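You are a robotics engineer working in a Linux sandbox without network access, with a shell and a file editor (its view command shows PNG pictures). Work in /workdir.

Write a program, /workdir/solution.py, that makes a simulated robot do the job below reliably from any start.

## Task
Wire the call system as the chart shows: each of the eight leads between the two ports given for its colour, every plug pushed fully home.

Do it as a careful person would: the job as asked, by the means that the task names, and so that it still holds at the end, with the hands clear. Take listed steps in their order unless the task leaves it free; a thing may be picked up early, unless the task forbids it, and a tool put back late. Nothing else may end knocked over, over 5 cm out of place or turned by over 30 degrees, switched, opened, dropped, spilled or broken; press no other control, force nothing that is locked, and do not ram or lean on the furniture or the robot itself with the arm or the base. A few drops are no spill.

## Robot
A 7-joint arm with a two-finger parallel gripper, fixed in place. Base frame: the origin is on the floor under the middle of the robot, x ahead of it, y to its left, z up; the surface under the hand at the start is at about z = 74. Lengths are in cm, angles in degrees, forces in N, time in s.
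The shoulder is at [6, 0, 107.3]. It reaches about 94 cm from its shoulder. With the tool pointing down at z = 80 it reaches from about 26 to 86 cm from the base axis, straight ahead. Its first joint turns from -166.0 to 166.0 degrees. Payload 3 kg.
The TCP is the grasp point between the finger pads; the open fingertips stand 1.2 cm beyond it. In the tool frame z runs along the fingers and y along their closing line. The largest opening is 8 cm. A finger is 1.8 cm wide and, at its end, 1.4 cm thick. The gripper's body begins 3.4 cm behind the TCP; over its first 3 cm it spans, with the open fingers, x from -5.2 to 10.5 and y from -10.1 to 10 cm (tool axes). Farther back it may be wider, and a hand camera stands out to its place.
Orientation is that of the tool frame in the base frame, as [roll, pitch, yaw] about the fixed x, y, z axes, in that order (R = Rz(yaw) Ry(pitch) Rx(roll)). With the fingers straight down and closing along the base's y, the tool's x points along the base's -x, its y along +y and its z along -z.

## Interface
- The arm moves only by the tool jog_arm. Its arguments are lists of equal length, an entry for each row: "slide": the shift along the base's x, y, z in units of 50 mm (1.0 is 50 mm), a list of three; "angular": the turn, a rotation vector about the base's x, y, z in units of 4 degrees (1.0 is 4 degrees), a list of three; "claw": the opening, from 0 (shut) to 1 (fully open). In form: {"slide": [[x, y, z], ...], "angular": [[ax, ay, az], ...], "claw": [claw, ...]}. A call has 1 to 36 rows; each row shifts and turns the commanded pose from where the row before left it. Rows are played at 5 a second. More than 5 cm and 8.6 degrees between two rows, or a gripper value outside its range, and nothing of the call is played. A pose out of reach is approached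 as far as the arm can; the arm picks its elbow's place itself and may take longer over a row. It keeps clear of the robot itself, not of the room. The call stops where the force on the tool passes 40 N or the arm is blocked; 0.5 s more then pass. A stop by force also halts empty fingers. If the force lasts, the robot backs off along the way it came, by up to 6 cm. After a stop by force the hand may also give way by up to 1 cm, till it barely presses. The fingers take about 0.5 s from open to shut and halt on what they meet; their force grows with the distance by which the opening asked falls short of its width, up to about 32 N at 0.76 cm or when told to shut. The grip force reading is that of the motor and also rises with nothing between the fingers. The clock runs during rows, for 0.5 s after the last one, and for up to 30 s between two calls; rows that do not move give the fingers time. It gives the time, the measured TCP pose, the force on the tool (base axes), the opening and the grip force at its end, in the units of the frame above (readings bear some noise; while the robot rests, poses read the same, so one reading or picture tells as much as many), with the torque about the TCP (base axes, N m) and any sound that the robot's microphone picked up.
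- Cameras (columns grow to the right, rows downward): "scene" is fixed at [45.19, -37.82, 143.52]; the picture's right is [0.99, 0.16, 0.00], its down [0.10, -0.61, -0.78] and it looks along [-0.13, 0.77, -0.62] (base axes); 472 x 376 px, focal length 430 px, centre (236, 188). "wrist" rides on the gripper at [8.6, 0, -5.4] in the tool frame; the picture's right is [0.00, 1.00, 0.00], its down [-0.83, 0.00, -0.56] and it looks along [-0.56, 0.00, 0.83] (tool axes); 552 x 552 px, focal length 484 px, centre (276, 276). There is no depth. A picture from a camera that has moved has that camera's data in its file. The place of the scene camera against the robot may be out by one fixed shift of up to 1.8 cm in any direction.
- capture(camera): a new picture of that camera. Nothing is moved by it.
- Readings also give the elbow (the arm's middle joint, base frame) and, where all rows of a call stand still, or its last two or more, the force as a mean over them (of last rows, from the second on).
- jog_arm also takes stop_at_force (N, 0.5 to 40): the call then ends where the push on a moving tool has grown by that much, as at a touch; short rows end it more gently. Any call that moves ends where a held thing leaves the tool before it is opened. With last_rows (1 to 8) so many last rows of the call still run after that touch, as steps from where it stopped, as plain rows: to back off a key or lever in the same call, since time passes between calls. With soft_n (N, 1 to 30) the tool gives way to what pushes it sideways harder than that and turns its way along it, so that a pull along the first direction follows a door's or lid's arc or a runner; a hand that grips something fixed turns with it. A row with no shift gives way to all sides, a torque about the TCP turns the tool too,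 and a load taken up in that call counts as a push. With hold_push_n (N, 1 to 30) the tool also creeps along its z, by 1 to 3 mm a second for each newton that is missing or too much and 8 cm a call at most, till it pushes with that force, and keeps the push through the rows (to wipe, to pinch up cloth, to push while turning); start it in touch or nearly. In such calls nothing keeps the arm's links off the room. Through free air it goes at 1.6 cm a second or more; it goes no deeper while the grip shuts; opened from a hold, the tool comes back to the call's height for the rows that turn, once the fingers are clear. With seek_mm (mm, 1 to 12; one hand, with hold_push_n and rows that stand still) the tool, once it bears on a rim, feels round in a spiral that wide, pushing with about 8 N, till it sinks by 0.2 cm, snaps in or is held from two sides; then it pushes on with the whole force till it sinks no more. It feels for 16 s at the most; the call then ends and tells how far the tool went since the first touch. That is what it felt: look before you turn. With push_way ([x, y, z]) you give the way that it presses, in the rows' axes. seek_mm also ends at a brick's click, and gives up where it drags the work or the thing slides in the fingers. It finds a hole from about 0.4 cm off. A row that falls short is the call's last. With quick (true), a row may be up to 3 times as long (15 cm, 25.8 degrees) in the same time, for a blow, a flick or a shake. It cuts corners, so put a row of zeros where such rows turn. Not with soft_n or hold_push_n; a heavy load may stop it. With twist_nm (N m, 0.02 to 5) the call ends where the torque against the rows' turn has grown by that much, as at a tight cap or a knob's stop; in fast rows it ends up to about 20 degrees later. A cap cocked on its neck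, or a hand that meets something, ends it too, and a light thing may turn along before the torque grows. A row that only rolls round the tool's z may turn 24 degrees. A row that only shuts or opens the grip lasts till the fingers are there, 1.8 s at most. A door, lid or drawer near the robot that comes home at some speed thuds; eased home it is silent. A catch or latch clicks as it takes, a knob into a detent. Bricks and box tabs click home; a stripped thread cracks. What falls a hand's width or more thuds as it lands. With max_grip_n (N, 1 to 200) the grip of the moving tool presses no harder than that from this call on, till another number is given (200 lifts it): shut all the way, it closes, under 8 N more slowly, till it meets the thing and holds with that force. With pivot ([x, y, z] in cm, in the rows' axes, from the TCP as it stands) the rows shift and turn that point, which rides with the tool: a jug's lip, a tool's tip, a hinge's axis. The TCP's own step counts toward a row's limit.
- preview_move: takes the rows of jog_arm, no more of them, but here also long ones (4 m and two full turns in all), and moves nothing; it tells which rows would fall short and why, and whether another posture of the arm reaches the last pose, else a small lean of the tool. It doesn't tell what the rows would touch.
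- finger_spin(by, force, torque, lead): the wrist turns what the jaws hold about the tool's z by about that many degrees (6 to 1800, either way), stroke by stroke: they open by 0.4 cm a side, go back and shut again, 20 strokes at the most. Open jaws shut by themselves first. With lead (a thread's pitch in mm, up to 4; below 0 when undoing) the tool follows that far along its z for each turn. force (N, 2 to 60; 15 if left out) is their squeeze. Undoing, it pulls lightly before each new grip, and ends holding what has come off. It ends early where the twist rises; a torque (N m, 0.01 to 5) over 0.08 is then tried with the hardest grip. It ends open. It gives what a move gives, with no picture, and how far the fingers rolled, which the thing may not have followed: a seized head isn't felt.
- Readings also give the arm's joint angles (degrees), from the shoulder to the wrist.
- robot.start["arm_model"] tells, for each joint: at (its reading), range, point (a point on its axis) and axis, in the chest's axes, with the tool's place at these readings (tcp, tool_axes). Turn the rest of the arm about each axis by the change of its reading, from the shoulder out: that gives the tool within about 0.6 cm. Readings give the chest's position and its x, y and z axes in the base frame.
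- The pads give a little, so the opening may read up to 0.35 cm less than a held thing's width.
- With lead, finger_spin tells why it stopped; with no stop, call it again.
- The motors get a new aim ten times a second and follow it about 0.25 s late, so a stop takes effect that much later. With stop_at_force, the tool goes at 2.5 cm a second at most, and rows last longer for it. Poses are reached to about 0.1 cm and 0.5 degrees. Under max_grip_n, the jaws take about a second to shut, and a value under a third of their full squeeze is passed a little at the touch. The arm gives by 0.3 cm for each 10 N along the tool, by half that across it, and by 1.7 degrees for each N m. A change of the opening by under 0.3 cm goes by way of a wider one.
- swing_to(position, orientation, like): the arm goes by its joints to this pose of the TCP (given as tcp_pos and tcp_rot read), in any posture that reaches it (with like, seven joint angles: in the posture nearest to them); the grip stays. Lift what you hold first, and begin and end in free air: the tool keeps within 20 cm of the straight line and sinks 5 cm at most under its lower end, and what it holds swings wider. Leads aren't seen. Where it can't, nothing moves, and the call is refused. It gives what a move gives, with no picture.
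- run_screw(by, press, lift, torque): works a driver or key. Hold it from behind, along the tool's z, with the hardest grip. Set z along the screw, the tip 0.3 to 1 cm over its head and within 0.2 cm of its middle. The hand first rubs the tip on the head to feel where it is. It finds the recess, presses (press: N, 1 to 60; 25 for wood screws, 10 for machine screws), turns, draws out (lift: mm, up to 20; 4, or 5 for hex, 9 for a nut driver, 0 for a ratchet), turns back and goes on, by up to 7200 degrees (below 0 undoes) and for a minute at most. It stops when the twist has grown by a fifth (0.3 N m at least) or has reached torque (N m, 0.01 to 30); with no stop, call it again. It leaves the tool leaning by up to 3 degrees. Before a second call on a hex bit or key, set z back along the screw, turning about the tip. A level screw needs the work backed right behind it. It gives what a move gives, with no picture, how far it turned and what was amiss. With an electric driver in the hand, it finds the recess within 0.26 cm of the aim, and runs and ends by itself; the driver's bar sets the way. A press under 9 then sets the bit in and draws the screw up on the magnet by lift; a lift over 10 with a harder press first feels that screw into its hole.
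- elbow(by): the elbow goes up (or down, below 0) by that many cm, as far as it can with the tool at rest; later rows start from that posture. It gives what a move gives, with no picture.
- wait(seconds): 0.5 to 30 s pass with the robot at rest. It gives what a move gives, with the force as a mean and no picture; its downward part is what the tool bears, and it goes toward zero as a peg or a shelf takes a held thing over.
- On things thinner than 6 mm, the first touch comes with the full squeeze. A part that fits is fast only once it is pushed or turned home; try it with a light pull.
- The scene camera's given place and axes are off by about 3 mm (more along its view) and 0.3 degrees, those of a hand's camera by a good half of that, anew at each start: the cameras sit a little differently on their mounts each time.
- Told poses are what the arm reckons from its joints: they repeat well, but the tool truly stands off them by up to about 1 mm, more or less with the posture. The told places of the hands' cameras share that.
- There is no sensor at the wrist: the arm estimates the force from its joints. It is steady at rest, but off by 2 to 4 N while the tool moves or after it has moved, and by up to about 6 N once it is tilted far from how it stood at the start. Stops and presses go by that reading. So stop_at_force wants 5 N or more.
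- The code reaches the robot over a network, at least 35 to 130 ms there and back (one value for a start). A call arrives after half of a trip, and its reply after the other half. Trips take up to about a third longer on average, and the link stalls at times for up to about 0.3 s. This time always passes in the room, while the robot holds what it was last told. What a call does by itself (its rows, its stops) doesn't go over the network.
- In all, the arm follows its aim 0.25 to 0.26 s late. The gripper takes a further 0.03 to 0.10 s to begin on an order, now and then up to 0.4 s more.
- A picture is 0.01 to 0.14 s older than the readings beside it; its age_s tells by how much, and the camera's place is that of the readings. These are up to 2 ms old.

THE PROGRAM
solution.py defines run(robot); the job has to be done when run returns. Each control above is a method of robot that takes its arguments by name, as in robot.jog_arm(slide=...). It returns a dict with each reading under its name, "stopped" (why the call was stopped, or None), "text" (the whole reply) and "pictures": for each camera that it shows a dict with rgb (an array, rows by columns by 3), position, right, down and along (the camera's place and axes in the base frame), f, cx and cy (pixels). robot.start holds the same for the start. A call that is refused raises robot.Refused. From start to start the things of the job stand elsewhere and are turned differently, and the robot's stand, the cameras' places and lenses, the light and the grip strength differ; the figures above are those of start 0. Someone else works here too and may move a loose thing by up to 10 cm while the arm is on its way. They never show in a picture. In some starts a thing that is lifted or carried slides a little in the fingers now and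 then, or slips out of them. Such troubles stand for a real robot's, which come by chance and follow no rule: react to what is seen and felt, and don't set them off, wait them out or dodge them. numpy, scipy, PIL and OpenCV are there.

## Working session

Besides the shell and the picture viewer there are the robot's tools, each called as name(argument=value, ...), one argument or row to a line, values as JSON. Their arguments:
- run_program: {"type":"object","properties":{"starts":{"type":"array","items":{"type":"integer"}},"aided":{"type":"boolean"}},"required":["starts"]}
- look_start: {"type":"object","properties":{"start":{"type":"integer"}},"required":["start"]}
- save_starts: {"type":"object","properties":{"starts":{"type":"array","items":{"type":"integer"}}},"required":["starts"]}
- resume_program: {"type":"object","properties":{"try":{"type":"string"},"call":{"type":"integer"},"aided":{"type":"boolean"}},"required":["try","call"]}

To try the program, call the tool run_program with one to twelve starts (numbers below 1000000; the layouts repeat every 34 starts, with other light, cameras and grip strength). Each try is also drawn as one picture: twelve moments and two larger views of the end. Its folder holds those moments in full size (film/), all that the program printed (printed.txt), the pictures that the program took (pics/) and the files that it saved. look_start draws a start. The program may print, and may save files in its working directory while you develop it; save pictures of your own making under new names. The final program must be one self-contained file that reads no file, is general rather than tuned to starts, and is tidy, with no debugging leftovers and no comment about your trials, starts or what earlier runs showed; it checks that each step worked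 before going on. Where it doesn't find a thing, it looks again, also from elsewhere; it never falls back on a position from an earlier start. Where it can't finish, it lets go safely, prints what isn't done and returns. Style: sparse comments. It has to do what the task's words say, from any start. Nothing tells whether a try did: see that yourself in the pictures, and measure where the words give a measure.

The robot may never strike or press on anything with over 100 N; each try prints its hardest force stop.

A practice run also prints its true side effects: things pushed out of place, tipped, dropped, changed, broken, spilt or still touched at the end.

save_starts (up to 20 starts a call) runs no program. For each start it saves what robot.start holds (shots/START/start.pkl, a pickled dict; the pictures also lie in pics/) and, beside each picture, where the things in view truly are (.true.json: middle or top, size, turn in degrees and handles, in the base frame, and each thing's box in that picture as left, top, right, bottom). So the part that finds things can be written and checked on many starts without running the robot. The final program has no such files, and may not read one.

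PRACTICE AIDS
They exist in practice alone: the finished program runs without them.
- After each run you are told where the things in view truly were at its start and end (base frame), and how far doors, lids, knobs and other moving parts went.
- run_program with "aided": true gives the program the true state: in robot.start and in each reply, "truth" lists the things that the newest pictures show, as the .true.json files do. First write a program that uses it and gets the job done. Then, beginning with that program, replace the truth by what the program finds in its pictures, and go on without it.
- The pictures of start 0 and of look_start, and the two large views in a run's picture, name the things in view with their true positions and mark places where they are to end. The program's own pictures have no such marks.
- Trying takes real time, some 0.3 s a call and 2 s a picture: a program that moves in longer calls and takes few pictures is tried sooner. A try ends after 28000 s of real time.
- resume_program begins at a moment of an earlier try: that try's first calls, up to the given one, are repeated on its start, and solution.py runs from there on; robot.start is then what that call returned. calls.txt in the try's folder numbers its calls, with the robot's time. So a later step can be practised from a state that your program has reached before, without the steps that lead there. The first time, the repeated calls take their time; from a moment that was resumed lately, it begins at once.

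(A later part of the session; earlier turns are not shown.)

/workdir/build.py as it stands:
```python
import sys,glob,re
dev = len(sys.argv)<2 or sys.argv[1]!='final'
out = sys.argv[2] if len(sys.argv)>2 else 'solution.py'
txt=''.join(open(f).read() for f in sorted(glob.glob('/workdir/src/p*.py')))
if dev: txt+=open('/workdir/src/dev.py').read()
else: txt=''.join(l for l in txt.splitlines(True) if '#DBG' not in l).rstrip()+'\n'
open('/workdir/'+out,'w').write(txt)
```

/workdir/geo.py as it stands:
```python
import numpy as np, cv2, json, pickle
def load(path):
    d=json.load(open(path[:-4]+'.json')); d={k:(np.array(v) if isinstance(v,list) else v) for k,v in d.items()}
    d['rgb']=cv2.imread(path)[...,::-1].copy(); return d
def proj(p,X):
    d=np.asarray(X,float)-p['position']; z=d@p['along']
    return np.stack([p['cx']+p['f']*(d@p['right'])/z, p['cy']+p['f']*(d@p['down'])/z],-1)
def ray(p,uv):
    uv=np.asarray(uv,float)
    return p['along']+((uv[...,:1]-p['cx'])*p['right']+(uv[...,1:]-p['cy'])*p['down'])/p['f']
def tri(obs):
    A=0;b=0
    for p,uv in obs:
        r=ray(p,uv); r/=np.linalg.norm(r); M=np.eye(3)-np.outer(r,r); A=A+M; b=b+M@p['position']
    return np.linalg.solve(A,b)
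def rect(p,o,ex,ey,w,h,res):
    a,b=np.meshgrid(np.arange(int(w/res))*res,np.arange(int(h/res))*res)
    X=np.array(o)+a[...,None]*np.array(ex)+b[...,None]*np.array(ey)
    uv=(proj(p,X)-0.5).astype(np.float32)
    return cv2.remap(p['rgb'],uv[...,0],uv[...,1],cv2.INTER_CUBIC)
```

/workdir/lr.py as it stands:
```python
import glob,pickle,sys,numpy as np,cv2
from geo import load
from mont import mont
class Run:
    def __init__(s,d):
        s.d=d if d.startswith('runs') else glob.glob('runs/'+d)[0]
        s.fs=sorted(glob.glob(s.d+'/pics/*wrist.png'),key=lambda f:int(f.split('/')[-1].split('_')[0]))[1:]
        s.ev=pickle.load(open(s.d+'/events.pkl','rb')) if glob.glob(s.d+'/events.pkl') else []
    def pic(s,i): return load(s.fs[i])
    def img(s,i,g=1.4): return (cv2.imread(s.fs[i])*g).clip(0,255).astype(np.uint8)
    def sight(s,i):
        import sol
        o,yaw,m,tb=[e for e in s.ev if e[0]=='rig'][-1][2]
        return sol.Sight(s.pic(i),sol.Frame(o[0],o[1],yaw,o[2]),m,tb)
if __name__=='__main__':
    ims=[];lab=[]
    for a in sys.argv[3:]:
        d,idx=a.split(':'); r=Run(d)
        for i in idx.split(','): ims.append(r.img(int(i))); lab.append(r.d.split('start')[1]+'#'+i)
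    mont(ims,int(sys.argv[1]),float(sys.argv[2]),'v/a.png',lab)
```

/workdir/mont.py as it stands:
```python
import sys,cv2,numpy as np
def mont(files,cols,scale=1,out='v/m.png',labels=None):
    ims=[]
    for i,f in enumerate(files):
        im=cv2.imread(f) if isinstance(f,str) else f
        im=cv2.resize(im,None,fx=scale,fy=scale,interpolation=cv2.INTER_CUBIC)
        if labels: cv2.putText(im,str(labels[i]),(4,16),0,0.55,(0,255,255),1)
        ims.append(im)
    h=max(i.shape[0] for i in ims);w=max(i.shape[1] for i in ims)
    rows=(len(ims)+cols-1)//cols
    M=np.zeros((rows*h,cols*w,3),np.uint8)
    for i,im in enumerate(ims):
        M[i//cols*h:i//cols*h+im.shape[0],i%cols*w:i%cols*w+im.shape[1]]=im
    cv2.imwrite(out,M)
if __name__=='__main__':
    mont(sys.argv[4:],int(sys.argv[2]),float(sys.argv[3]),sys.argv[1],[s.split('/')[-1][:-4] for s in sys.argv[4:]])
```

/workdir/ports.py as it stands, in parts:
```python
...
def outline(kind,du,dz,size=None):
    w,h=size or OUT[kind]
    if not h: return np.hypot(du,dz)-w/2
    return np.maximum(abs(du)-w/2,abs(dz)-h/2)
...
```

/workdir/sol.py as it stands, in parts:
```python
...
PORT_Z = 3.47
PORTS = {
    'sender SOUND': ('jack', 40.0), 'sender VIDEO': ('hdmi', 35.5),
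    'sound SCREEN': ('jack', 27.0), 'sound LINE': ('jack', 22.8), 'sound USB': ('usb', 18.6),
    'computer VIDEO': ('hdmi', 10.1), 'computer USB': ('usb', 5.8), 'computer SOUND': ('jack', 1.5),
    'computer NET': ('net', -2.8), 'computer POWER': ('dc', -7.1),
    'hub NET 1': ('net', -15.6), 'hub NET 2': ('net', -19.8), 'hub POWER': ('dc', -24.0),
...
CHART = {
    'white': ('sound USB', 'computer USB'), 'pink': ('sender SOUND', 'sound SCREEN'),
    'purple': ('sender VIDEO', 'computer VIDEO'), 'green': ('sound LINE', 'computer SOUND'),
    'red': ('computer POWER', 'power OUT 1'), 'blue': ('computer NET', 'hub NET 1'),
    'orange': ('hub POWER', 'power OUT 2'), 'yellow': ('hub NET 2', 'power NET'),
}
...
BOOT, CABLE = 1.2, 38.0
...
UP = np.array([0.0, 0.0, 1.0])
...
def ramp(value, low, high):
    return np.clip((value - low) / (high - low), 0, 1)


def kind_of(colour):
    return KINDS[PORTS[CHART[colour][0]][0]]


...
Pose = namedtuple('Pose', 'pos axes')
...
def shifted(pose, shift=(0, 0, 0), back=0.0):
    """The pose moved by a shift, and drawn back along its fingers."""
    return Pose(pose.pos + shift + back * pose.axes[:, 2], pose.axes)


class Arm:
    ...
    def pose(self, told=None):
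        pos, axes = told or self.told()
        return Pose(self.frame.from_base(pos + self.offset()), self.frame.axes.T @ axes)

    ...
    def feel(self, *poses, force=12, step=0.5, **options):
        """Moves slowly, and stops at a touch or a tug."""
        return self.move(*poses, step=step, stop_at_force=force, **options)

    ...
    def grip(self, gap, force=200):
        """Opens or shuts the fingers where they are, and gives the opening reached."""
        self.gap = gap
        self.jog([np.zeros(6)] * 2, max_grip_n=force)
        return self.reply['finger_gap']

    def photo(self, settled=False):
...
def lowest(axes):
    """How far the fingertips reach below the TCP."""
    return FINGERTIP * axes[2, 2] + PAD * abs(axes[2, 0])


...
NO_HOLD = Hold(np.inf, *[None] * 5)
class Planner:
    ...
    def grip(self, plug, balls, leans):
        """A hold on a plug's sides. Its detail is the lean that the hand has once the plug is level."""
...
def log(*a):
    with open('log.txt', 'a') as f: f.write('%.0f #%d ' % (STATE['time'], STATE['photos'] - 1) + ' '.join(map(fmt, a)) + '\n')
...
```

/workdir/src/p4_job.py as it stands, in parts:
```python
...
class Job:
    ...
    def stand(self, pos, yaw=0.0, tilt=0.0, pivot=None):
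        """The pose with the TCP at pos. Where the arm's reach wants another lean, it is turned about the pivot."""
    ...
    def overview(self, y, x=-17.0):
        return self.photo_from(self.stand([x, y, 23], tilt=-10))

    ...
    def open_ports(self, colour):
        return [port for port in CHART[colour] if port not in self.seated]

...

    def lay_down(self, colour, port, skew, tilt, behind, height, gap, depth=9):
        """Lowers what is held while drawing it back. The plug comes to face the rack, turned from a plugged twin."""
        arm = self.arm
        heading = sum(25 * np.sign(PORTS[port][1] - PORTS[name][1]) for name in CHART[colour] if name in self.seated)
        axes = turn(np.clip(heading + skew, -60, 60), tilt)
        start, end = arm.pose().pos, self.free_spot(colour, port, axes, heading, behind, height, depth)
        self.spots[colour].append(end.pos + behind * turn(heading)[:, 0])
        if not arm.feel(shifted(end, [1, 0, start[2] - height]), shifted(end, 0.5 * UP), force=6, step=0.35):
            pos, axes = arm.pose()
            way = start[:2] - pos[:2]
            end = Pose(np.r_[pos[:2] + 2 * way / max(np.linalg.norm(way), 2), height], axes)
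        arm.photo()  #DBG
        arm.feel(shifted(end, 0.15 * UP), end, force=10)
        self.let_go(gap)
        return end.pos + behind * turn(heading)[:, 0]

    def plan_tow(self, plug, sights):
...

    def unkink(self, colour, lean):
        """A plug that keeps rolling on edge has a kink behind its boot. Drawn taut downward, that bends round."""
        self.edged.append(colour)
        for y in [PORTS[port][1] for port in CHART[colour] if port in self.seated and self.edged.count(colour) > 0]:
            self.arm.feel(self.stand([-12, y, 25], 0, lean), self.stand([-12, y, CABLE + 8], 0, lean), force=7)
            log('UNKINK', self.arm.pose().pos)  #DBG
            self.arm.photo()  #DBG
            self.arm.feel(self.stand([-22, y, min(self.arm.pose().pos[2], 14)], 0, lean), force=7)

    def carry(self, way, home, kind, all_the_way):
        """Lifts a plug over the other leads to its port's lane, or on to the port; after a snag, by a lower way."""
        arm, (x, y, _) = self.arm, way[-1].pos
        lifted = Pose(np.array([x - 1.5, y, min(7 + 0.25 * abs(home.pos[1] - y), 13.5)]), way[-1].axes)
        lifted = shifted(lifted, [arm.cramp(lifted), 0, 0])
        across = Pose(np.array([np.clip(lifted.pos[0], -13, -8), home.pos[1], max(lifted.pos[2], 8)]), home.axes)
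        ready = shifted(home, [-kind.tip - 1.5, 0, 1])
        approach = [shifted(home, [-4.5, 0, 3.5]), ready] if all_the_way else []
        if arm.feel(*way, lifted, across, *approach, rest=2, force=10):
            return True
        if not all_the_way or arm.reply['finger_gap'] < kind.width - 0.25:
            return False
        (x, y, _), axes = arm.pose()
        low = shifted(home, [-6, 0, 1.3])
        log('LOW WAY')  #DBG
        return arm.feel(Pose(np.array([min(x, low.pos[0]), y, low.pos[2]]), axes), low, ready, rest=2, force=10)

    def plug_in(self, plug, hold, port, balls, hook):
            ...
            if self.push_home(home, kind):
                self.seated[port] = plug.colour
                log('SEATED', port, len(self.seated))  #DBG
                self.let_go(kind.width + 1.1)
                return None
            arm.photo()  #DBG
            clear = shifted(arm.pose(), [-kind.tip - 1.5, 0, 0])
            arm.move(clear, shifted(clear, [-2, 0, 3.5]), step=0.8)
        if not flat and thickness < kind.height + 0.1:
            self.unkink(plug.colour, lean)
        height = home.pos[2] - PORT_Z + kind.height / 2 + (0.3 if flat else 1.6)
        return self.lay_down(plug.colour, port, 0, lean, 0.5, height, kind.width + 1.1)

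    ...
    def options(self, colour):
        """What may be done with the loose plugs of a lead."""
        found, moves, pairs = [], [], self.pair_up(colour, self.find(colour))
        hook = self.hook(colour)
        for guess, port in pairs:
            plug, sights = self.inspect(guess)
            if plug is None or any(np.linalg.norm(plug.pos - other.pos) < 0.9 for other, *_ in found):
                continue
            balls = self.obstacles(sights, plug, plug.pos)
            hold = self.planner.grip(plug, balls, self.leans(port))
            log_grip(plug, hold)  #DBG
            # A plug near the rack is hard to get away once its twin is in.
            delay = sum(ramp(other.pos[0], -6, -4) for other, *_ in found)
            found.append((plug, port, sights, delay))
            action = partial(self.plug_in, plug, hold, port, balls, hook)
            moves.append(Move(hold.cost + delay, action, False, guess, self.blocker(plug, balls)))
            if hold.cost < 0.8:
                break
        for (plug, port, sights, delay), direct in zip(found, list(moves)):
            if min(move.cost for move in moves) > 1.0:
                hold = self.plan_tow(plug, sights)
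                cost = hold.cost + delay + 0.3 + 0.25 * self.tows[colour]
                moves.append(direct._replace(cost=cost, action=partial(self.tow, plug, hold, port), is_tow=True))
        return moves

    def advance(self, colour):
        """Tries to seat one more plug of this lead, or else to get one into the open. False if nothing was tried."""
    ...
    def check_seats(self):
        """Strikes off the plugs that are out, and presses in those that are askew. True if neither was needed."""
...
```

View /workdir/v/a.png

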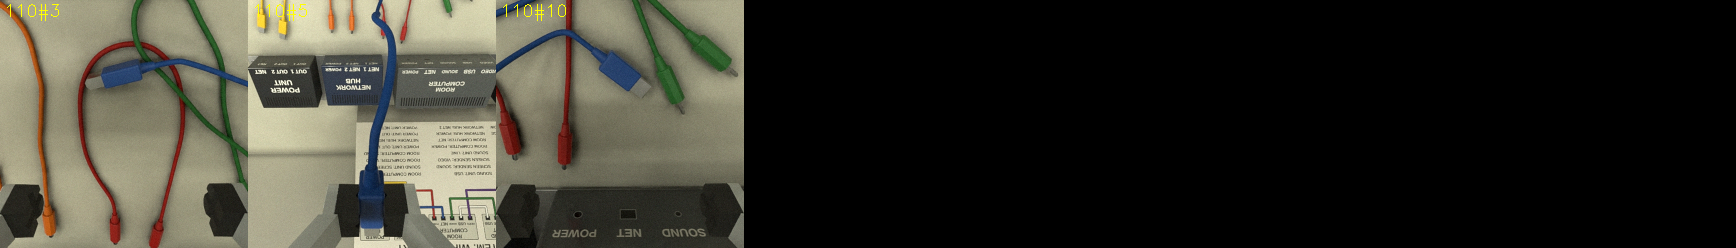

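```bash
cd /workdir && python3 - <<'E'
p='src/p4_job.py'; s=open(p).read()
def rep(a,b):
    global s
    assert s.count(a)==1,a
    s=s.replace(a,b)
rep('''            # A plug near the rack is hard to get away once its twin is in.
            delay = sum(ramp(other.pos[0], -6, -4) for other, *_ in found)
''','''            # A plug near the rack is hard to get away once its twin is in; one on edge is easier to turn then.
            on_edge = plug.kind.outline[1] > 0 and 50 < plug.roll % 180 < 130
            delay = sum(ramp(other.pos[0], -6, -4) for other, *_ in found)
            delay += 0.9 * on_edge * (len(self.open_ports(colour)) - 1)
''')
rep("            if hold.cost < 0.8:\n","            if hold.cost + delay < 0.8:\n")
open(p,'w').write(s)
E
cat > exp.py <<'E'
def experiment(job):
    for _ in range(5):
        if job.open_ports('blue'): job.advance('blue')
    job.check_seats()
    job.overview(-10, -23)
E
python3 mkexp.py 042_start110 589
```

```text
['255', '581.5', 's', 'jog_arm'] 0
```

resume_program(
  try="042_start110",
  call=257,
)

```text
start 110: the program ran to its end; ended at 905 s after 184 calls; force stops 0; side effects: none; picture: runs/056_start110/film.png
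truly, at the start (base frame, cm): white lead middle [1.3, 54.1, 74.2]; white plug middle [7.4, 64.4, 74.6], turned -41.0 degrees; white plug middle [10.7, 61.6, 74.6], turned -41.0 degrees; pink lead middle [14.3, 60.2, 74.3]; pink plug middle [21.4, 70.3, 74.6], turned -49.0 degrees; pink plug middle [24.3, 67.0, 74.6], turned -49.0 degrees; purple lead middle [17.9, 47.4, 74.3]; purple plug middle [25.0, 57.0, 74.6], turned -47.0 degrees; purple plug middle [28.0, 53.8, 74.6], turned -47.0 degrees; green lead middle [29.3, 35.9, 74.4]; green plug middle [31.7, 47.8, 74.6], turned -20.0 degrees; green plug middle [35.8, 46.4, 74.6], turned -20.0 degrees; red lead middle [39.6, 34.7, 74.5]; red plug middle [47.6, 43.7, 74.6], turned -58.0 degrees; red plug middle [49.9, 39.9, 74.6], turned -58.0 degrees; blue lead middle [32.3, 28.6, 74.3]
truly, at the end (base frame, cm): white lead middle [1.3, 54.1, 74.2]; white plug middle [7.4, 64.4, 74.6], turned -41.0 degrees; white plug middle [10.7, 61.6, 74.6], turned -41.0 degrees; pink lead middle [14.3, 60.2, 74.3]; pink plug middle [21.4, 70.3, 74.6], turned -49.0 degrees; pink plug middle [24.3, 67.0, 74.6], turned -49.0 degrees; purple lead middle [17.8, 47.5, 74.3]; purple plug middle [25.0, 57.0, 74.6], turned -47.0 degrees; purple plug middle [28.0, 53.8, 74.6], turned -51.0 degrees; green lead middle [34.1, 34.4, 74.5]; green plug middle [34.8, 46.1, 74.6], turned -177.0 degrees; green plug middle [37.5, 45.9, 74.6], turned 160.0 degrees; red lead middle [40.8, 33.2, 74.3]; red plug middle [47.6, 43.6, 74.6], turned -53.0 degrees; red plug middle [49.8, 39.5, 74.6], turned -46.0 degrees; blue lead middle [29.5, 30.8, 75.4]
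```

```bash
cd /workdir && cut -c1-130 runs/056_start110/log.txt; I=$(grep -E ' inspect | UNKINK ' runs/056_start110/log.txt | awk '{n=substr($2,2); if($3=="inspect") n--; printf "%d,", n}' | sed 's/,$//'); python3 lr.py 7 0.45 056_start110:$I
```

```text
0 #-1 calibrated [0.08 -0.05 -0.02]
593 #0 find blue 1 (([-19.22 -0.32 0.56 -13.77] 0.89) ([-8.29 -3.76 0.54 14.46] 0.79))
599 #3 inspect blue [-8.48 -3.84 0.88 15.03 -3.87 111.97] 0.76 
599 #3 grip 0.26 rel [-0.45 0.84 -0.34] skew 0.00 gap 2.60 lean 6 entry [0.00 0.00]
608 #6 inspect blue [-19.22 -0.43 0.83 -13.55 -1.94 82.65] 0.73 
608 #6 grip 0.62 rel [-0.45 0.93 0.12] skew 0.00 gap 2.58 lean 6 entry [0.00 0.00]
614 #9 pinch 0.19 [-11.93 -3.53 1.28] [-47.06 -0.00] gap 2.36 head/behind (-67.06 4.10) entry [0.00 0.00]
624 #12 pinch 0.06 [-22.19 0.42 1.28] [-29.55 -0.00] gap 1.50 head/behind (-29.55 3.10) entry [0.00 0.00]
634 #12 take 1.07 [0.05 0.12 0.06] (0.60 0.30 2.30)
645 #13 held [0.27 -0.00 -1.00] 1.07
645 #13 spot -16.00 -11.00 hand [-16.50 -11.00 3.17] [0.00 6.00] 0.48
668 #15 find blue 1 (([-19.23 -0.57 0.40 -19.47] 0.76) ([-12.71 -9.65 0.54 6.40] 0.84))
674 #18 inspect blue [-12.79 -9.62 0.85 5.86 -2.20 106.31] 0.71 
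674 #18 grip 0.40 rel [-0.45 0.90 -0.26] skew 0.00 gap 2.58 lean 6 entry [0.00 0.00]
680 #21 inspect blue [-19.35 -0.66 0.82 -20.25 0.97 90.88] 0.79 
680 #21 grip 3.60 rel [-0.08 1.22 0.01] skew 12.00 gap 2.56 lean 6 entry [0.61 0.35]
686 #24 pinch 0.24 [-15.50 -9.89 1.44] [0.00 -9.00] gap 2.53 head/behind (-34.14 2.60) entry [0.00 0.00]
693 #27 pinch 0.05 [-22.19 0.54 1.28] [-36.25 -0.00] gap 1.50 head/behind (-36.25 3.10) entry [0.00 0.00]
704 #27 take 0.35 [0.10 -0.08 0.05] (-0.10 0.40 0.50)
705 #27 spot -21.00 5.00 hand [-24.10 5.00 1.42] [0.00 0.00] 1.43
723 #29 find blue 1 (([-23.05 2.35 0.58 -65.09] 0.89) ([-12.84 -8.57 0.54 2.77] 0.84))
729 #32 inspect blue [-12.97 -8.52 0.90 1.61 -2.46 108.21] 0.73 
729 #32 grip 0.27 rel [-0.45 0.88 -0.29] skew 0.00 gap 2.58 lean 6 entry [0.00 0.00]
736 #35 inspect blue [-23.00 2.24 0.86 -65.64 0.02 10.32] 0.77 
736 #35 grip 0.01 rel [-0.45 0.17 0.95] skew 0.00 gap 2.67 lean 6 entry [0.00 0.00]
748 #35 take 1.09 [0.00 -0.09 -0.01] (-1.10 -0.80 0.60)
757 #36 held [0.26 0.00 -0.99] 1.09
757 #36 spot -9.00 -4.00 hand [-9.50 -4.00 3.16] [0.00 6.00] 0.49
777 #38 find blue 1 (([-10.67 -4.10 0.53 -3.55] 0.84) ([-12.94 -8.53 0.59 0.45] 0.86))
783 #41 inspect blue [-10.88 -4.14 1.00 -2.54 -7.43 1.24] 0.74 
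783 #41 grip 0.00 rel [-0.44 0.02 0.90] skew 0.00 gap 2.58 lean 6 entry [0.00 0.00]
795 #41 take 1.77 [0.07 0.01 0.02] (-0.70 0.60 0.70)
795 #41 diagonal 1.77
799 #41 light 1.14
801 #41 pressed 1.14 [0.10 0.02 -0.04] (0.90 -0.60 4.80)
802 #41 flattened 1.07
806 #42 held [0.25 -0.00 -1.20] 1.07
806 #42 spot -9.00 7.00 hand [-9.50 7.00 3.37] [0.00 6.00] 0.61
832 #45 find blue 2 (([-9.11 6.98 0.79 19.34] 0.74) ([-13.07 -8.05 1.01 -5.14] 0.80))
839 #48 inspect blue [-9.10 6.88 0.77 19.81 0.80 88.39] 0.76 
839 #48 grip 0.30 rel [-0.45 0.98 0.03] skew 0.00 gap 2.58 lean 6 entry [0.00 0.00]
847 #51 inspect blue [-13.03 -8.13 0.92 -5.66 -1.77 114.05] 0.73 
847 #51 grip 0.25 rel [-0.45 0.86 -0.38] skew 0.00 gap 2.64 lean 6 entry [0.00 0.00]
854 #54 pinch 0.31 [-15.41 6.28 1.28] [-24.15 -0.00] gap 1.64 head/behind (-24.15 6.60) entry [0.00 0.00]
860 #57 pinch 0.18 [-15.95 -5.65 1.28] [-97.69 -0.00] gap 1.64 head/behind (-97.69 5.10) entry [0.00 0.00]
870 #57 take 1.08 [0.06 -0.03 0.09] (-0.20 -0.60 1.30)
878 #58 held [0.27 0.00 -1.07] 1.08
878 #58 spot -28.00 -15.00 hand [-28.50 -15.00 3.23] [0.00 6.00] 0.69
```

View /workdir/v/a.png

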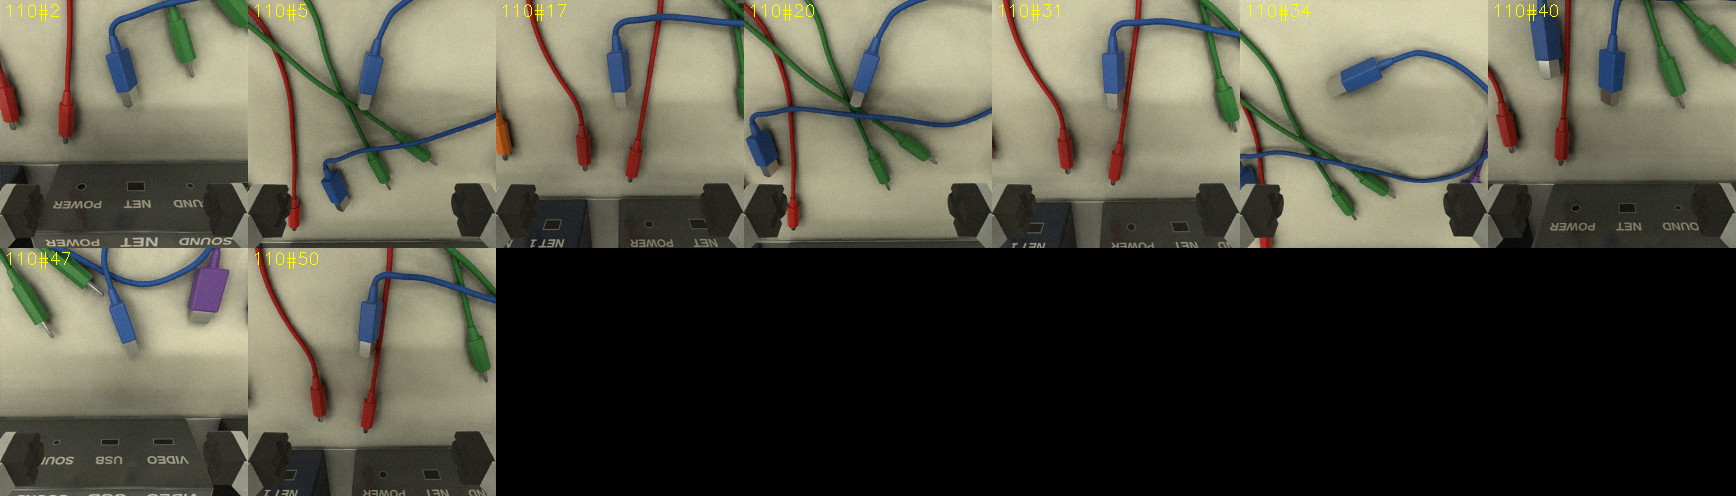

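```bash
cd /workdir && python3 - <<'E'
p='src/p4_job.py'; s=open(p).read()
def rep(a,b):
    global s
    assert s.count(a)==1,a
    s=s.replace(a,b)
rep('''    def lay_down(self, colour, port, skew, tilt, behind, height, gap, depth=9):''','''    def topple(self, kind, gap, side):
        """Frees a plug that stands on edge, and tips it over to that side with one finger."""
        arm = self.arm
        arm.grip(gap)
        (x, y, _), axes = arm.pose()
        touch = Pose([x, y, lowest(axes) + 0.9] + side * (gap - kind.height) / 2 * axes[:, 1], axes)
        arm.feel(touch, shifted(touch, side * 1.9 * axes[:, 1] + 0.8 * UP), force=8, step=0.25)
        log('TOPPLE', side)  #DBG

    def lay_down(self, colour, port, skew, tilt, behind, height, gap, depth=9, topple_to=0):''')
rep('''        arm.feel(shifted(end, 0.15 * UP), end, force=10)
''','''        arm.feel(shifted(end, 0.15 * UP), end, force=10)
        if topple_to:
            self.topple(kind_of(colour), gap, topple_to)
''')
rep('''        if not flat and thickness < kind.height + 0.1:
            self.unkink(plug.colour, lean)
        height =''','''        if not flat and thickness < kind.height + 0.1:
            return self.turn_flat(plug.colour, port, lean, home.pos[2] - PORT_Z + kind.width / 2 + 0.1)
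        height =''')
i=s.index('    def unkink('); j=s.index('    def carry(')
s=s[:i]+'''    def turn_flat(self, colour, port, lean, height):
        """Tips over a plug held on edge. If a kink rolled it back before, that is bent round by a light tug first."""
        arm, before = self.arm, self.edged.count(colour)
        self.edged.append(colour)
        for y in [PORTS[name][1] for name in CHART[colour] if name in self.seated and before]:
            arm.feel(self.stand([-12, y, 25], 0, lean), self.stand([-12, y, CABLE + 8], 0, lean), force=7)
            log('UNKINK', arm.pose().pos)  #DBG
            arm.photo()  #DBG
            arm.feel(self.stand([-22, y, min(arm.pose().pos[2], 14)], 0, lean), force=7)
        return self.lay_down(colour, port, 0, lean, 0.5, height, kind_of(colour).width + 1.1, topple_to=(-1) ** before)

'''+s[j:]
open(p,'w').write(s)
E
cat > exp.py <<'E'
def experiment(job):
    arm = job.arm
    # first the plug without the sharp kink
    keep = job.pair_up
    job.pair_up = lambda c, plugs: [(p, port) for p, port in keep(c, plugs) if np.linalg.norm(p.pos[:2] - [-8.3, -3.8]) > 2.5] if len(job.open_ports(c)) == 2 else keep(c, plugs)
    for _ in range(7):
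        if job.open_ports('blue'): job.advance('blue')
    job.check_seats()
    job.overview(-10, -23)
E
python3 mkexp.py 042_start110 589
```

```text
['255', '581.5', 's', 'jog_arm'] 0
```

resume_program(
  try="042_start110",
  call=257,
)

```text
start 110: the program ran to its end; ended at 929 s after 186 calls; force stops 0; side effects: none; picture: runs/057_start110/film.png
truly, at the start (base frame, cm): white lead middle [1.3, 54.1, 74.2]; white plug middle [7.4, 64.4, 74.6], turned -41.0 degrees; white plug middle [10.7, 61.6, 74.6], turned -41.0 degrees; pink lead middle [14.3, 60.2, 74.3]; pink plug middle [21.4, 70.3, 74.6], turned -49.0 degrees; pink plug middle [24.3, 67.0, 74.6], turned -49.0 degrees; purple lead middle [17.9, 47.4, 74.3]; purple plug middle [25.0, 57.0, 74.6], turned -47.0 degrees; purple plug middle [28.0, 53.8, 74.6], turned -47.0 degrees; green lead middle [29.3, 35.9, 74.4]; green plug middle [31.7, 47.8, 74.6], turned -20.0 degrees; green plug middle [35.8, 46.4, 74.6], turned -20.0 degrees; red lead middle [39.6, 34.7, 74.5]; red plug middle [47.6, 43.7, 74.6], turned -58.0 degrees; red plug middle [49.9, 39.9, 74.6], turned -58.0 degrees; blue lead middle [32.3, 28.6, 74.3]
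truly, at the end (base frame, cm): white lead middle [1.3, 54.1, 74.2]; white plug middle [7.4, 64.4, 74.6], turned -41.0 degrees; white plug middle [10.7, 61.6, 74.6], turned -41.0 degrees; pink lead middle [14.3, 60.2, 74.3]; pink plug middle [21.4, 70.3, 74.6], turned -49.0 degrees; pink plug middle [24.3, 67.0, 74.6], turned -49.0 degrees; purple lead middle [17.8, 47.5, 74.3]; purple plug middle [25.0, 57.0, 74.6], turned -47.0 degrees; purple plug middle [28.0, 53.9, 74.6], turned -52.0 degrees; green lead middle [37.1, 33.7, 74.4]; green plug middle [35.0, 44.9, 74.6], turned -153.0 degrees; green plug middle [37.1, 45.4, 74.7], turned -175.0 degrees; red lead middle [41.0, 33.1, 74.3]; red plug middle [47.7, 43.6, 74.6], turned -51.0 degrees; red plug middle [49.8, 39.5, 74.6], turned -46.0 degrees; blue lead middle [37.1, 36.6, 76.7]
```

```bash
cd /workdir && grep -v ' grip \| find \| spot \| held ' runs/057_start110/log.txt | cut -c1-110; I=$(grep -E ' inspect | UNKINK ' runs/057_start110/log.txt | awk '{n=substr($2,2); if($3=="inspect") n--; printf "%d,", n}' | sed 's/,$//'); python3 lr.py 9 0.36 057_start110:$I
```

```text
0 #-1 calibrated [0.08 -0.05 -0.02]
599 #3 inspect blue [-19.22 -0.43 0.85 -13.32 -2.59 83.15] 0.71 
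605 #6 pinch 0.08 [-22.18 0.41 1.28] [-29.32 -0.00] gap 1.50 head/behind (-29.32 3.10) entry [0.00 0.00]
615 #10 inspect blue [-19.22 -0.42 0.86 -13.56 -2.03 82.49] 0.69 
621 #13 pinch 0.05 [-22.18 0.43 1.28] [-29.56 -0.00] gap 1.50 head/behind (-29.56 3.10) entry [0.00 0.00]
632 #13 take 0.52 [0.07 -0.07 0.01] (0.10 0.00 0.80)
658 #18 inspect blue [-22.56 0.25 0.93 -51.44 -1.58 2.37] 0.75 
666 #18   !move [-22.88 0.64 3.20] None (-0.70 -1.20 2.50) stopped in row 12: the force on the tool changed by
666 #18 take -1 [-0.06 0.06 1.31] (-0.70 -1.20 2.50)
686 #23 inspect blue [-22.48 0.26 0.93 -51.64 -1.50 2.99] 0.75 
697 #23 take 1.08 [-0.07 -0.01 0.09] (-0.10 -1.30 1.90)
722 #25 TOPPLE 1
740 #29 inspect blue [-10.91 -1.91 0.86 2.33 -3.69 112.65] 0.78 
747 #32 inspect blue [-9.62 8.89 1.09 20.86 -5.97 58.62] 0.80 
755 #35 pinch 0.65 [-13.83 -1.86 2.02] [-10.65 18.00] gap 2.97 head/behind (-50.65 3.10) entry [0.00 0.00]
763 #38 pinch 0.36 [-16.89 8.38 1.28] [-21.14 -0.00] gap 1.60 head/behind (-21.14 7.60) entry [0.00 0.00]
776 #38 take 1.08 [0.01 -0.03 0.06] (0.10 -0.10 0.80)
802 #40 TOPPLE -1
821 #44 inspect blue [-10.04 -1.45 0.92 45.30 -1.46 5.07] 0.81 
834 #44 take 1.07 [-0.01 0.09 0.04] (-0.10 0.80 1.50)
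856 #46 TOPPLE 1
876 #50 inspect blue [-16.54 -7.97 0.76 -51.18 -5.49 15.96] 0.85 
882 #53 inspect blue [-24.80 -1.23 0.90 -39.57 -0.22 109.23] 0.69 
894 #53 take 1.53 [-0.05 -0.01 0.03] (-0.90 -0.90 0.10)
913 #54 insert True [-0.10 0.02 -0.03] it sank and bears again, or is h
913 #54 SEATED hub NET 1 1
926 #56 seat hub NET 1 [0.06 -0.06 0.10] [0.14 0.52] 0.87 
```

View /workdir/v/a.png

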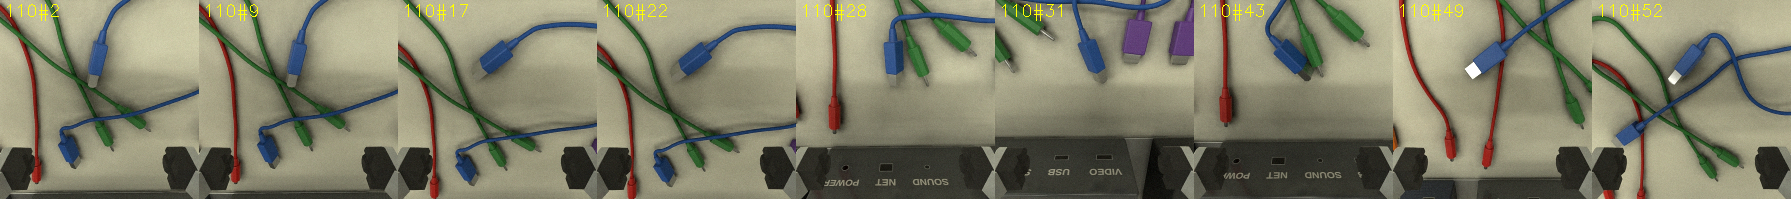

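```bash
cd /workdir && cat > exp.py <<'E'
def experiment(job):
    keep, kinked = job.pair_up, [np.array([-8.3, -3.8])]
    def pair_up(c, plugs):
        pairs = keep(c, plugs)
        if len(job.open_ports(c)) < 2 or len(plugs) < 2: return pairs
        bad = min(plugs, key=lambda p: np.linalg.norm(p.pos[:2] - kinked[0])); kinked[0] = bad.pos[:2]
        return [pair for pair in pairs if pair[0] is not bad]
    job.pair_up = pair_up
    job.setbacks['blue'] = 2
    for _ in range(10):
        if job.open_ports('blue'): job.advance('blue')
    job.check_seats()
    job.overview(-10, -23)
E
python3 mkexp.py 042_start110 589
```

```text
['255', '581.5', 's', 'jog_arm'] 0
```

resume_program(
  try="042_start110",
  call=257,
)

```text
start 110: the program ran to its end; ended at 1170 s after 299 calls; force stops 0; side effects: none; picture: runs/058_start110/film.png
truly, at the start (base frame, cm): white lead middle [1.3, 54.1, 74.2]; white plug middle [7.4, 64.4, 74.6], turned -41.0 degrees; white plug middle [10.7, 61.6, 74.6], turned -41.0 degrees; pink lead middle [14.3, 60.2, 74.3]; pink plug middle [21.4, 70.3, 74.6], turned -49.0 degrees; pink plug middle [24.3, 67.0, 74.6], turned -49.0 degrees; purple lead middle [17.9, 47.4, 74.3]; purple plug middle [25.0, 57.0, 74.6], turned -47.0 degrees; purple plug middle [28.0, 53.8, 74.6], turned -47.0 degrees; green lead middle [29.3, 35.9, 74.4]; green plug middle [31.7, 47.8, 74.6], turned -20.0 degrees; green plug middle [35.8, 46.4, 74.6], turned -20.0 degrees; red lead middle [39.6, 34.7, 74.5]; red plug middle [47.6, 43.7, 74.6], turned -58.0 degrees; red plug middle [49.9, 39.9, 74.6], turned -58.0 degrees; blue lead middle [32.3, 28.6, 74.3]
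truly, at the end (base frame, cm): white lead middle [1.3, 54.1, 74.2]; white plug middle [7.4, 64.4, 74.6], turned -41.0 degrees; white plug middle [10.7, 61.6, 74.6], turned -41.0 degrees; pink lead middle [14.3, 60.2, 74.3]; pink plug middle [21.4, 70.3, 74.6], turned -49.0 degrees; pink plug middle [24.3, 67.0, 74.6], turned -49.0 degrees; purple lead middle [17.8, 47.5, 74.3]; purple plug middle [25.0, 57.0, 74.6], turned -47.0 degrees; purple plug middle [28.0, 53.9, 74.6], turned -51.0 degrees; green lead middle [35.1, 32.7, 74.5]; green plug middle [28.5, 41.4, 74.6], turned -128.0 degrees; green plug middle [36.0, 45.0, 74.6], turned 175.0 degrees; red lead middle [40.9, 33.1, 74.3]; red plug middle [47.6, 43.5, 74.6], turned -53.0 degrees; red plug middle [49.8, 39.4, 74.6], turned -44.0 degrees; blue lead middle [42.5, 28.5, 75.6]
```

```bash
cd /workdir && grep -v ' grip \| find \| spot \| held \| pinch ' runs/058_start110/log.txt | cut -c1-100
```

```text
0 #-1 calibrated [0.08 -0.05 -0.02]
599 #3 inspect blue [-19.23 -0.43 0.86 -13.44 -2.34 83.08] 0.70 
617 #6 take 0.36 [0.03 0.06 0.02] (1.10 0.00 0.30)
642 #11 inspect blue [-21.33 -0.58 0.94 -42.66 -1.51 -31.11] 0.86 
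652 #11 take 1.81 [0.03 -0.06 0.03] (-0.80 0.60 1.20)
652 #11 diagonal 1.81
656 #11 light 1.42
658 #11   !move [-21.60 -0.33 2.26] None (-0.50 0.20 4.10) stopped in row 5: the force on the tool c
658 #11 pressed 1.25 [0.03 -0.04 0.36] (-0.50 0.20 4.10)
659 #11 flattened 1.04
683 #13 TOPPLE 1
702 #17 inspect blue [-8.84 8.50 0.91 18.34 -4.62 57.79] 0.73 
722 #20 take 1.10 [0.02 -0.05 -0.02] (-0.80 0.70 0.80)
749 #22 TOPPLE -1
768 #26 inspect blue [-15.92 -12.25 0.75 -46.67 -10.96 5.55] 0.86 
778 #26 take 1.52 [-0.01 0.03 0.04] (0.90 0.40 1.10)
797 #27 insert True [0.02 0.02 -0.05] it sank and bears again, or is h
797 #27 SEATED hub NET 1 1
814 #31 inspect blue [-8.03 -0.64 0.80 24.44 -3.40 104.76] 0.79 
832 #34 take -1 [0.11 -0.03 0.40] (-0.90 -0.40 9.20)
852 #39 inspect blue [-8.05 0.32 0.84 46.06 -1.10 103.69] 0.78 
873 #42 take 0.35 [-0.02 -0.01 0.01] (0.00 -1.10 0.90)
877 #42   !move [-17.88 1.24 2.08] None (0.90 0.00 0.00) stopped in row 10: the force on the tool ch
904 #49 inspect blue [-27.71 8.75 0.88 169.67 1.63 102.88] 0.59 
926 #52 take 0.72 [0.04 -0.00 0.02] (-0.50 -0.80 1.10)
964 #59 inspect blue [-27.74 -1.60 1.36 90.36 22.93 -37.48] 0.51 
970 #62 PULL OUT hub NET 1
991 #67 take 1.52 [-0.00 -0.01 -0.01] (-1.10 -0.80 1.10)
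994 #67   !move [-4.63 -15.64 4.41] pop (0.20 -0.10 0.70) None
994 #67 pulled True [-4.63 -15.64 4.41] 1.52
1035 #67 LIFTED [-24.09 -11.09 13.86]
1080 #74 inspect blue [-17.95 -26.45 0.62 0.23 -6.55 2.21] 0.73 
1090 #74 take 1.51 [-0.05 0.03 0.03] (-0.40 -0.90 0.70)
1112 #75 insert False [0.38 0.10 -0.40] it sank and bears again, or is h
1114 #75   push False [0.33 0.11 -0.42] (-12.40 -10.50 4.00)
1115 #75   push True [-0.00 0.12 -0.37] (-14.40 -12.70 3.50)
1115 #75 SEATED hub NET 1 1
1132 #79 inspect blue [-22.07 -3.06 1.43 69.57 25.02 26.22] 0.81 
1150 #82 take 0.00 [0.13 -0.13 0.27] (3.70 -2.70 8.70)
1168 #85 seat hub NET 1 [0.03 -0.14 0.17] [0.94 -0.10] 0.87 
```

```bash
cd /workdir && cat > exp.py <<'E'
def experiment(job):
    keep, kinked = job.pair_up, [np.array([-8.3, -3.8])]
    def pair_up(c, plugs):
        pairs = keep(c, plugs)
        if len(job.open_ports(c)) < 2 or len(plugs) < 2: return pairs
        bad = min(plugs, key=lambda p: np.linalg.norm(p.pos[:2] - kinked[0])); kinked[0] = bad.pos[:2]
        return [pair for pair in pairs if pair[0] is not bad]
    job.pair_up = pair_up
    job.edged.append('blue')
    job.plan_tow = lambda *a: NO_HOLD
    job.blocker = lambda *a: None
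    for _ in range(7):
        job.setbacks['blue'] = 8
        if job.open_ports('blue'): job.advance('blue')
    job.check_seats()
    job.overview(-10, -23)
E
python3 mkexp.py 042_start110 589
```

```text
['255', '581.5', 's', 'jog_arm'] 0
```

resume_program(
  try="042_start110",
  call=257,
)

```text
start 110: the program ran to its end; ended at 758 s after 99 calls; force stops 0; side effects: none; picture: runs/059_start110/film.png
truly, at the start (base frame, cm): white lead middle [1.3, 54.1, 74.2]; white plug middle [7.4, 64.4, 74.6], turned -41.0 degrees; white plug middle [10.7, 61.6, 74.6], turned -41.0 degrees; pink lead middle [14.3, 60.2, 74.3]; pink plug middle [21.4, 70.3, 74.6], turned -49.0 degrees; pink plug middle [24.3, 67.0, 74.6], turned -49.0 degrees; purple lead middle [17.9, 47.4, 74.3]; purple plug middle [25.0, 57.0, 74.6], turned -47.0 degrees; purple plug middle [28.0, 53.8, 74.6], turned -47.0 degrees; green lead middle [29.3, 35.9, 74.4]; green plug middle [31.7, 47.8, 74.6], turned -20.0 degrees; green plug middle [35.8, 46.4, 74.6], turned -20.0 degrees; red lead middle [39.6, 34.7, 74.5]; red plug middle [47.6, 43.7, 74.6], turned -58.0 degrees; red plug middle [49.9, 39.9, 74.6], turned -58.0 degrees; blue lead middle [32.3, 28.6, 74.3]
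truly, at the end (base frame, cm): white lead middle [1.3, 54.1, 74.2]; white plug middle [7.4, 64.4, 74.6], turned -41.0 degrees; white plug middle [10.7, 61.6, 74.6], turned -41.0 degrees; pink lead middle [14.3, 60.2, 74.3]; pink plug middle [21.4, 70.3, 74.6], turned -49.0 degrees; pink plug middle [24.3, 67.0, 74.6], turned -49.0 degrees; purple lead middle [17.7, 47.6, 74.3]; purple plug middle [25.0, 57.0, 74.6], turned -47.0 degrees; purple plug middle [28.0, 53.9, 74.6], turned -53.0 degrees; green lead middle [34.0, 34.5, 74.5]; green plug middle [33.6, 46.3, 74.6], turned -169.0 degrees; green plug middle [37.4, 45.7, 74.6], turned 162.0 degrees; red lead middle [40.8, 33.2, 74.3]; red plug middle [47.6, 43.6, 74.6], turned -53.0 degrees; red plug middle [49.8, 39.5, 74.6], turned -46.0 degrees; blue lead middle [42.6, 35.4, 75.3]
```

```bash
cd /workdir && grep -v ' find \| spot \| held \| pinch ' runs/059_start110/log.txt | cut -c1-100
```

```text
0 #-1 calibrated [0.08 -0.05 -0.02]
599 #3 inspect blue [-19.22 -0.43 0.84 -13.55 -1.94 82.75] 0.73 
599 #3 grip 1.82 rel [-1.52 1.10 0.00] skew -22.00 gap 3.43 lean 20 entry [-0.61 0.35]
610 #3 take 1.07 [0.03 0.07 0.05] (0.30 -0.50 0.50)
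636 #5 TOPPLE -1
655 #9 inspect blue [-14.39 -10.88 0.87 -17.43 -14.14 3.28] 0.79 
655 #9 grip 0.05 rel [-0.46 0.06 1.00] skew 0.00 gap 2.58 lean 6 entry [0.00 0.00]
665 #9 take 1.52 [-0.02 0.05 -0.02] (-0.50 0.30 -0.10)
682 #10 insert True [-0.17 0.08 -0.02] it sank and bears again, or is h
682 #10 SEATED hub NET 1 1
701 #14 inspect blue [-7.14 -0.18 0.91 98.75 -1.77 -9.75] 0.48 
701 #14 grip none
712 #18 inspect blue [-7.13 -0.16 0.88 98.92 -1.68 -9.38] 0.49 
712 #18 grip none
724 #22 inspect blue [-7.16 -0.16 0.92 99.63 -0.41 -7.96] 0.48 
724 #22 grip none
736 #26 inspect blue [-7.16 -0.17 0.89 99.30 -1.10 -8.00] 0.47 
736 #26 grip none
748 #30 inspect blue [-7.16 -0.12 0.89 102.02 3.93 -9.52] 0.75 
748 #30 grip none
754 #32 seat hub NET 1 [0.04 -0.07 0.01] [0.10 1.96] 0.87 
```

```bash
cd /workdir && cat > exp.py <<'E'
def experiment(job):
    for _ in range(6):
        if job.open_ports('purple'): job.advance('purple')
    job.check_seats()
    job.overview(20, -23)
E
awk '$2>1752 && $2<1766' runs/051_start413/calls.txt | tr '\n' ';'; python3 mkexp.py 051_start413 1759
```

```text
880 1758.7 s jog_arm;881 1760.1 s jog_arm;882 1761.1 s elbow;883 1762.9 s jog_arm;884 1763.1 s capture;885 1765.2 s jog_arm;886 1765.4 s capture;['880', '1758.7', 's', 'jog_arm'] 13
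```

resume_program(
  try="051_start413",
  call=881,
)

```text
start 413: the program ran to its end; ended at 2218 s after 254 calls; force stops 0; side effects: none; picture: runs/060_start413/film.png
truly, at the start (base frame, cm): white lead middle [6.9, 57.4, 74.3]; white plug middle [12.5, 68.0, 74.6], turned -38.0 degrees; white plug middle [16.0, 65.3, 74.6], turned -38.0 degrees; pink lead middle [10.3, 51.5, 74.6]; pink plug middle [21.2, 56.7, 74.6], turned 117.0 degrees; pink plug middle [22.0, 52.8, 74.6], turned 93.0 degrees; purple lead middle [21.2, 45.4, 74.3]; purple plug middle [32.3, 49.3, 74.6], turned -79.0 degrees; purple plug middle [33.3, 45.0, 74.6], turned -81.0 degrees; green lead middle [31.0, 25.7, 74.3]; green plug middle [34.0, 37.7, 74.6], turned -25.0 degrees; green plug middle [37.8, 35.8, 74.6], turned -26.0 degrees; red lead middle [34.7, 23.4, 74.4]; red plug middle [41.4, 33.3, 74.6], turned -40.0 degrees; red plug middle [44.4, 30.7, 74.6], turned -45.0 degrees; blue lead middle [47.5, 19.7, 74.3]
truly, at the end (base frame, cm): white lead middle [27.5, 38.4, 76.1]; white plug middle [38.1, 39.0, 74.7], turned -154.0 degrees; white plug middle [29.0, 48.5, 75.5], turned 172.0 degrees; pink lead middle [21.8, 54.9, 76.4]; pink plug middle [19.4, 69.5, 77.5], turned 136.0 degrees; pink plug middle [28.5, 60.4, 77.5], turned 135.0 degrees; purple lead middle [28.7, 51.1, 77.1]; purple plug middle [40.3, 48.2, 77.6], turned 135.0 degrees; purple plug middle [22.3, 66.2, 77.6], turned -45.0 degrees; green lead middle [32.0, 42.3, 76.7]; green plug middle [31.5, 57.4, 77.5], turned 136.0 degrees; green plug middle [46.6, 42.3, 77.5], turned 136.0 degrees; red lead middle [54.7, 20.0, 76.1]; red plug middle [52.5, 36.1, 77.6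], turned -46.0 degrees; red plug middle [69.8, 18.9, 77.5], turned -45.0 degrees; blue lead middle [46.0, 26.5, 75.8]
```

```bash
cd /workdir && grep -v ' find \| spot \| held \| pinch \|^0 ' runs/060_start413/log.txt | cut -c1-100
```

```text
1775 #5 inspect purple [-12.90 35.40 1.20 71.01 -14.81 84.84] 0.83 
1775 #5 grip 0.30 rel [-0.46 1.01 0.09] skew 0.00 gap 2.96 lean 6 entry [0.00 0.00]
1788 #5 take 1.09 [-0.06 -0.00 -0.02] (1.70 -0.20 0.00)
1806 #7 TOPPLE 1
1828 #12 inspect purple [-19.45 33.95 1.26 79.39 -17.75 84.52] 0.82 
1828 #12 grip 0.30 rel [-0.46 1.05 0.10] skew 0.00 gap 2.96 lean 6 entry [0.00 0.00]
1840 #12 take 1.09 [-0.10 0.03 0.09] (2.60 -3.80 -1.90)
1870 #13   !move [-12.22 10.00 46.34] pop (3.50 -1.30 -3.50) None
1870 #13 UNKINK [-12.22 10.00 46.34]
1904 #15 TOPPLE -1
1920 #17 seat sender SOUND [-0.03 -0.04 -0.02] [0.90 0.86] 0.86 
1924 #19 seat sound SCREEN [-0.08 0.02 -0.06] [-0.15 0.81] 0.83 
1925 #20 seat sound LINE [0.01 -0.01 -0.21] [0.16 0.15] 0.81 
1929 #22 seat computer VIDEO [3.88 -0.02 0.19] [1.16 -3.96] 0.00 
1932 #24 seat computer VIDEO [3.88 -0.00 0.28] [0.23 -6.35] 0.00 
1936 #26 seat computer SOUND [0.03 0.03 -0.05] [-0.23 3.45] 0.82 
1938 #27 seat computer NET [0.08 0.01 0.12] [0.08 1.37] 0.83 
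1939 #28 seat computer POWER [0.00 0.06 0.06] [-0.21 -0.47] 0.81 
1943 #30 seat hub NET 1 [0.08 0.08 -0.04] [-0.39 0.86] 0.87 
1943 #30 seat hub NET 2 [0.02 0.01 0.02] [0.59 1.40] 0.87 
1945 #31 seat hub POWER [-0.05 0.05 -0.02] [0.26 3.44] 0.82 
1948 #33 seat power OUT 1 [0.00 0.06 0.04] [-0.25 0.84] 0.82 
1950 #34 seat power OUT 2 [-0.06 0.06 -0.00] [-0.18 1.91] 0.82 
1950 #34 seat power NET [0.04 0.06 -0.06] [-0.11 1.50] 0.87 
1950 #34 UNSEATED computer VIDEO
1962 #38 inspect purple [-14.64 7.68 1.58 -94.35 -40.78 22.46] 0.88 
1962 #38 grip none
1968 #41 inspect purple [-21.53 17.65 0.65 43.48 -3.37 -2.64] 0.86 
1968 #41 grip 1.40 rel [-0.84 -0.06 1.35] skew 0.00 gap 2.52 lean 20 entry [-0.35 0.61]
1989 #44 take 0.34 [-0.02 -0.00 0.00] (2.70 -0.30 0.00)
1995 #44   !move [-17.61 9.62 3.27] None (1.30 1.20 -1.30) stopped in row 22: the force on the tool 
2026 #51 inspect purple [-3.37 5.47 1.60 -21.77 -30.17 13.88] 0.69 
2026 #51 grip none
2034 #54 inspect purple [-27.16 15.60 0.70 59.90 -4.33 6.99] 0.89 
2034 #54 grip 0.19 rel [-0.48 0.15 1.20] skew 0.00 gap 2.99 lean 6 entry [0.00 0.00]
2055 #57 take 0.34 [0.06 0.01 -0.10] (1.80 0.10 0.80)
2061 #57   !move [-14.93 4.67 3.22] None (4.40 3.00 -1.20) stopped in row 24: the force on the tool 
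2084 #62 inspect purple [-8.44 2.99 1.59 -30.48 -26.32 12.00] 0.69 
2084 #62 grip 0.72 rel [-0.20 0.27 1.02] skew 12.00 gap 3.50 lean 13 entry [0.00 2.80]
2097 #62 take 1.90 [-0.03 0.07 -0.00] (2.10 -0.60 1.00)
2112 #63 insert True [0.48 -0.06 -0.13] it sank and bears again, or is h
2112 #63 SEATED computer VIDEO 13
2132 #68 inspect purple [-27.57 15.69 0.56 47.48 -4.53 -2.94] 0.89 
2132 #68 grip 0.31 rel [-0.48 -0.06 1.21] skew 0.00 gap 2.96 lean 6 entry [-1.21 0.70]
2144 #68 take 1.90 [-0.02 -0.10 0.03] (2.60 -0.60 1.00)
2171 #69 insert True [-0.04 -0.07 -0.02] it sank and bears again, or is h
2171 #69 SEATED sender VIDEO 14
2184 #71 seat sender SOUND [-0.01 -0.05 -0.02] [0.76 0.63] 0.87 
2186 #72 seat sender VIDEO [0.07 0.03 0.16] [-0.01 -0.62] 0.88 
2189 #74 seat sound SCREEN [-0.11 0.02 -0.09] [-0.06 1.17] 0.83 
2191 #75 seat sound LINE [-0.05 -0.00 -0.13] [0.33 0.08] 0.80 
2194 #77 seat computer VIDEO [0.02 0.01 0.20] [0.64 -0.24] 0.88 
2198 #79 seat computer SOUND [-0.01 -0.00 -0.03] [0.75 3.54] 0.81 
2200 #80 seat computer NET [0.08 0.01 -0.01] [-0.08 2.04] 0.85 
2202 #81 seat computer POWER [0.03 0.04 -0.00] [-0.27 -0.40] 0.84 
2205 #83 seat hub NET 1 [0.09 0.07 -0.04] [-0.39 0.68] 0.88 
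2205 #83 seat hub NET 2 [0.04 -0.01 -0.02] [0.52 1.35] 0.87 
2207 #84 seat hub POWER [-0.11 0.05 0.04] [0.21 3.68] 0.81 
2210 #86 seat power OUT 1 [0.03 0.07 0.05] [-0.28 0.51] 0.84 
2212 #87 seat power OUT 2 [0.01 0.06 -0.05] [-0.23 1.39] 0.85 
2212 #87 seat power NET [0.06 0.05 -0.08] [-0.18 0.99] 0.88 
```

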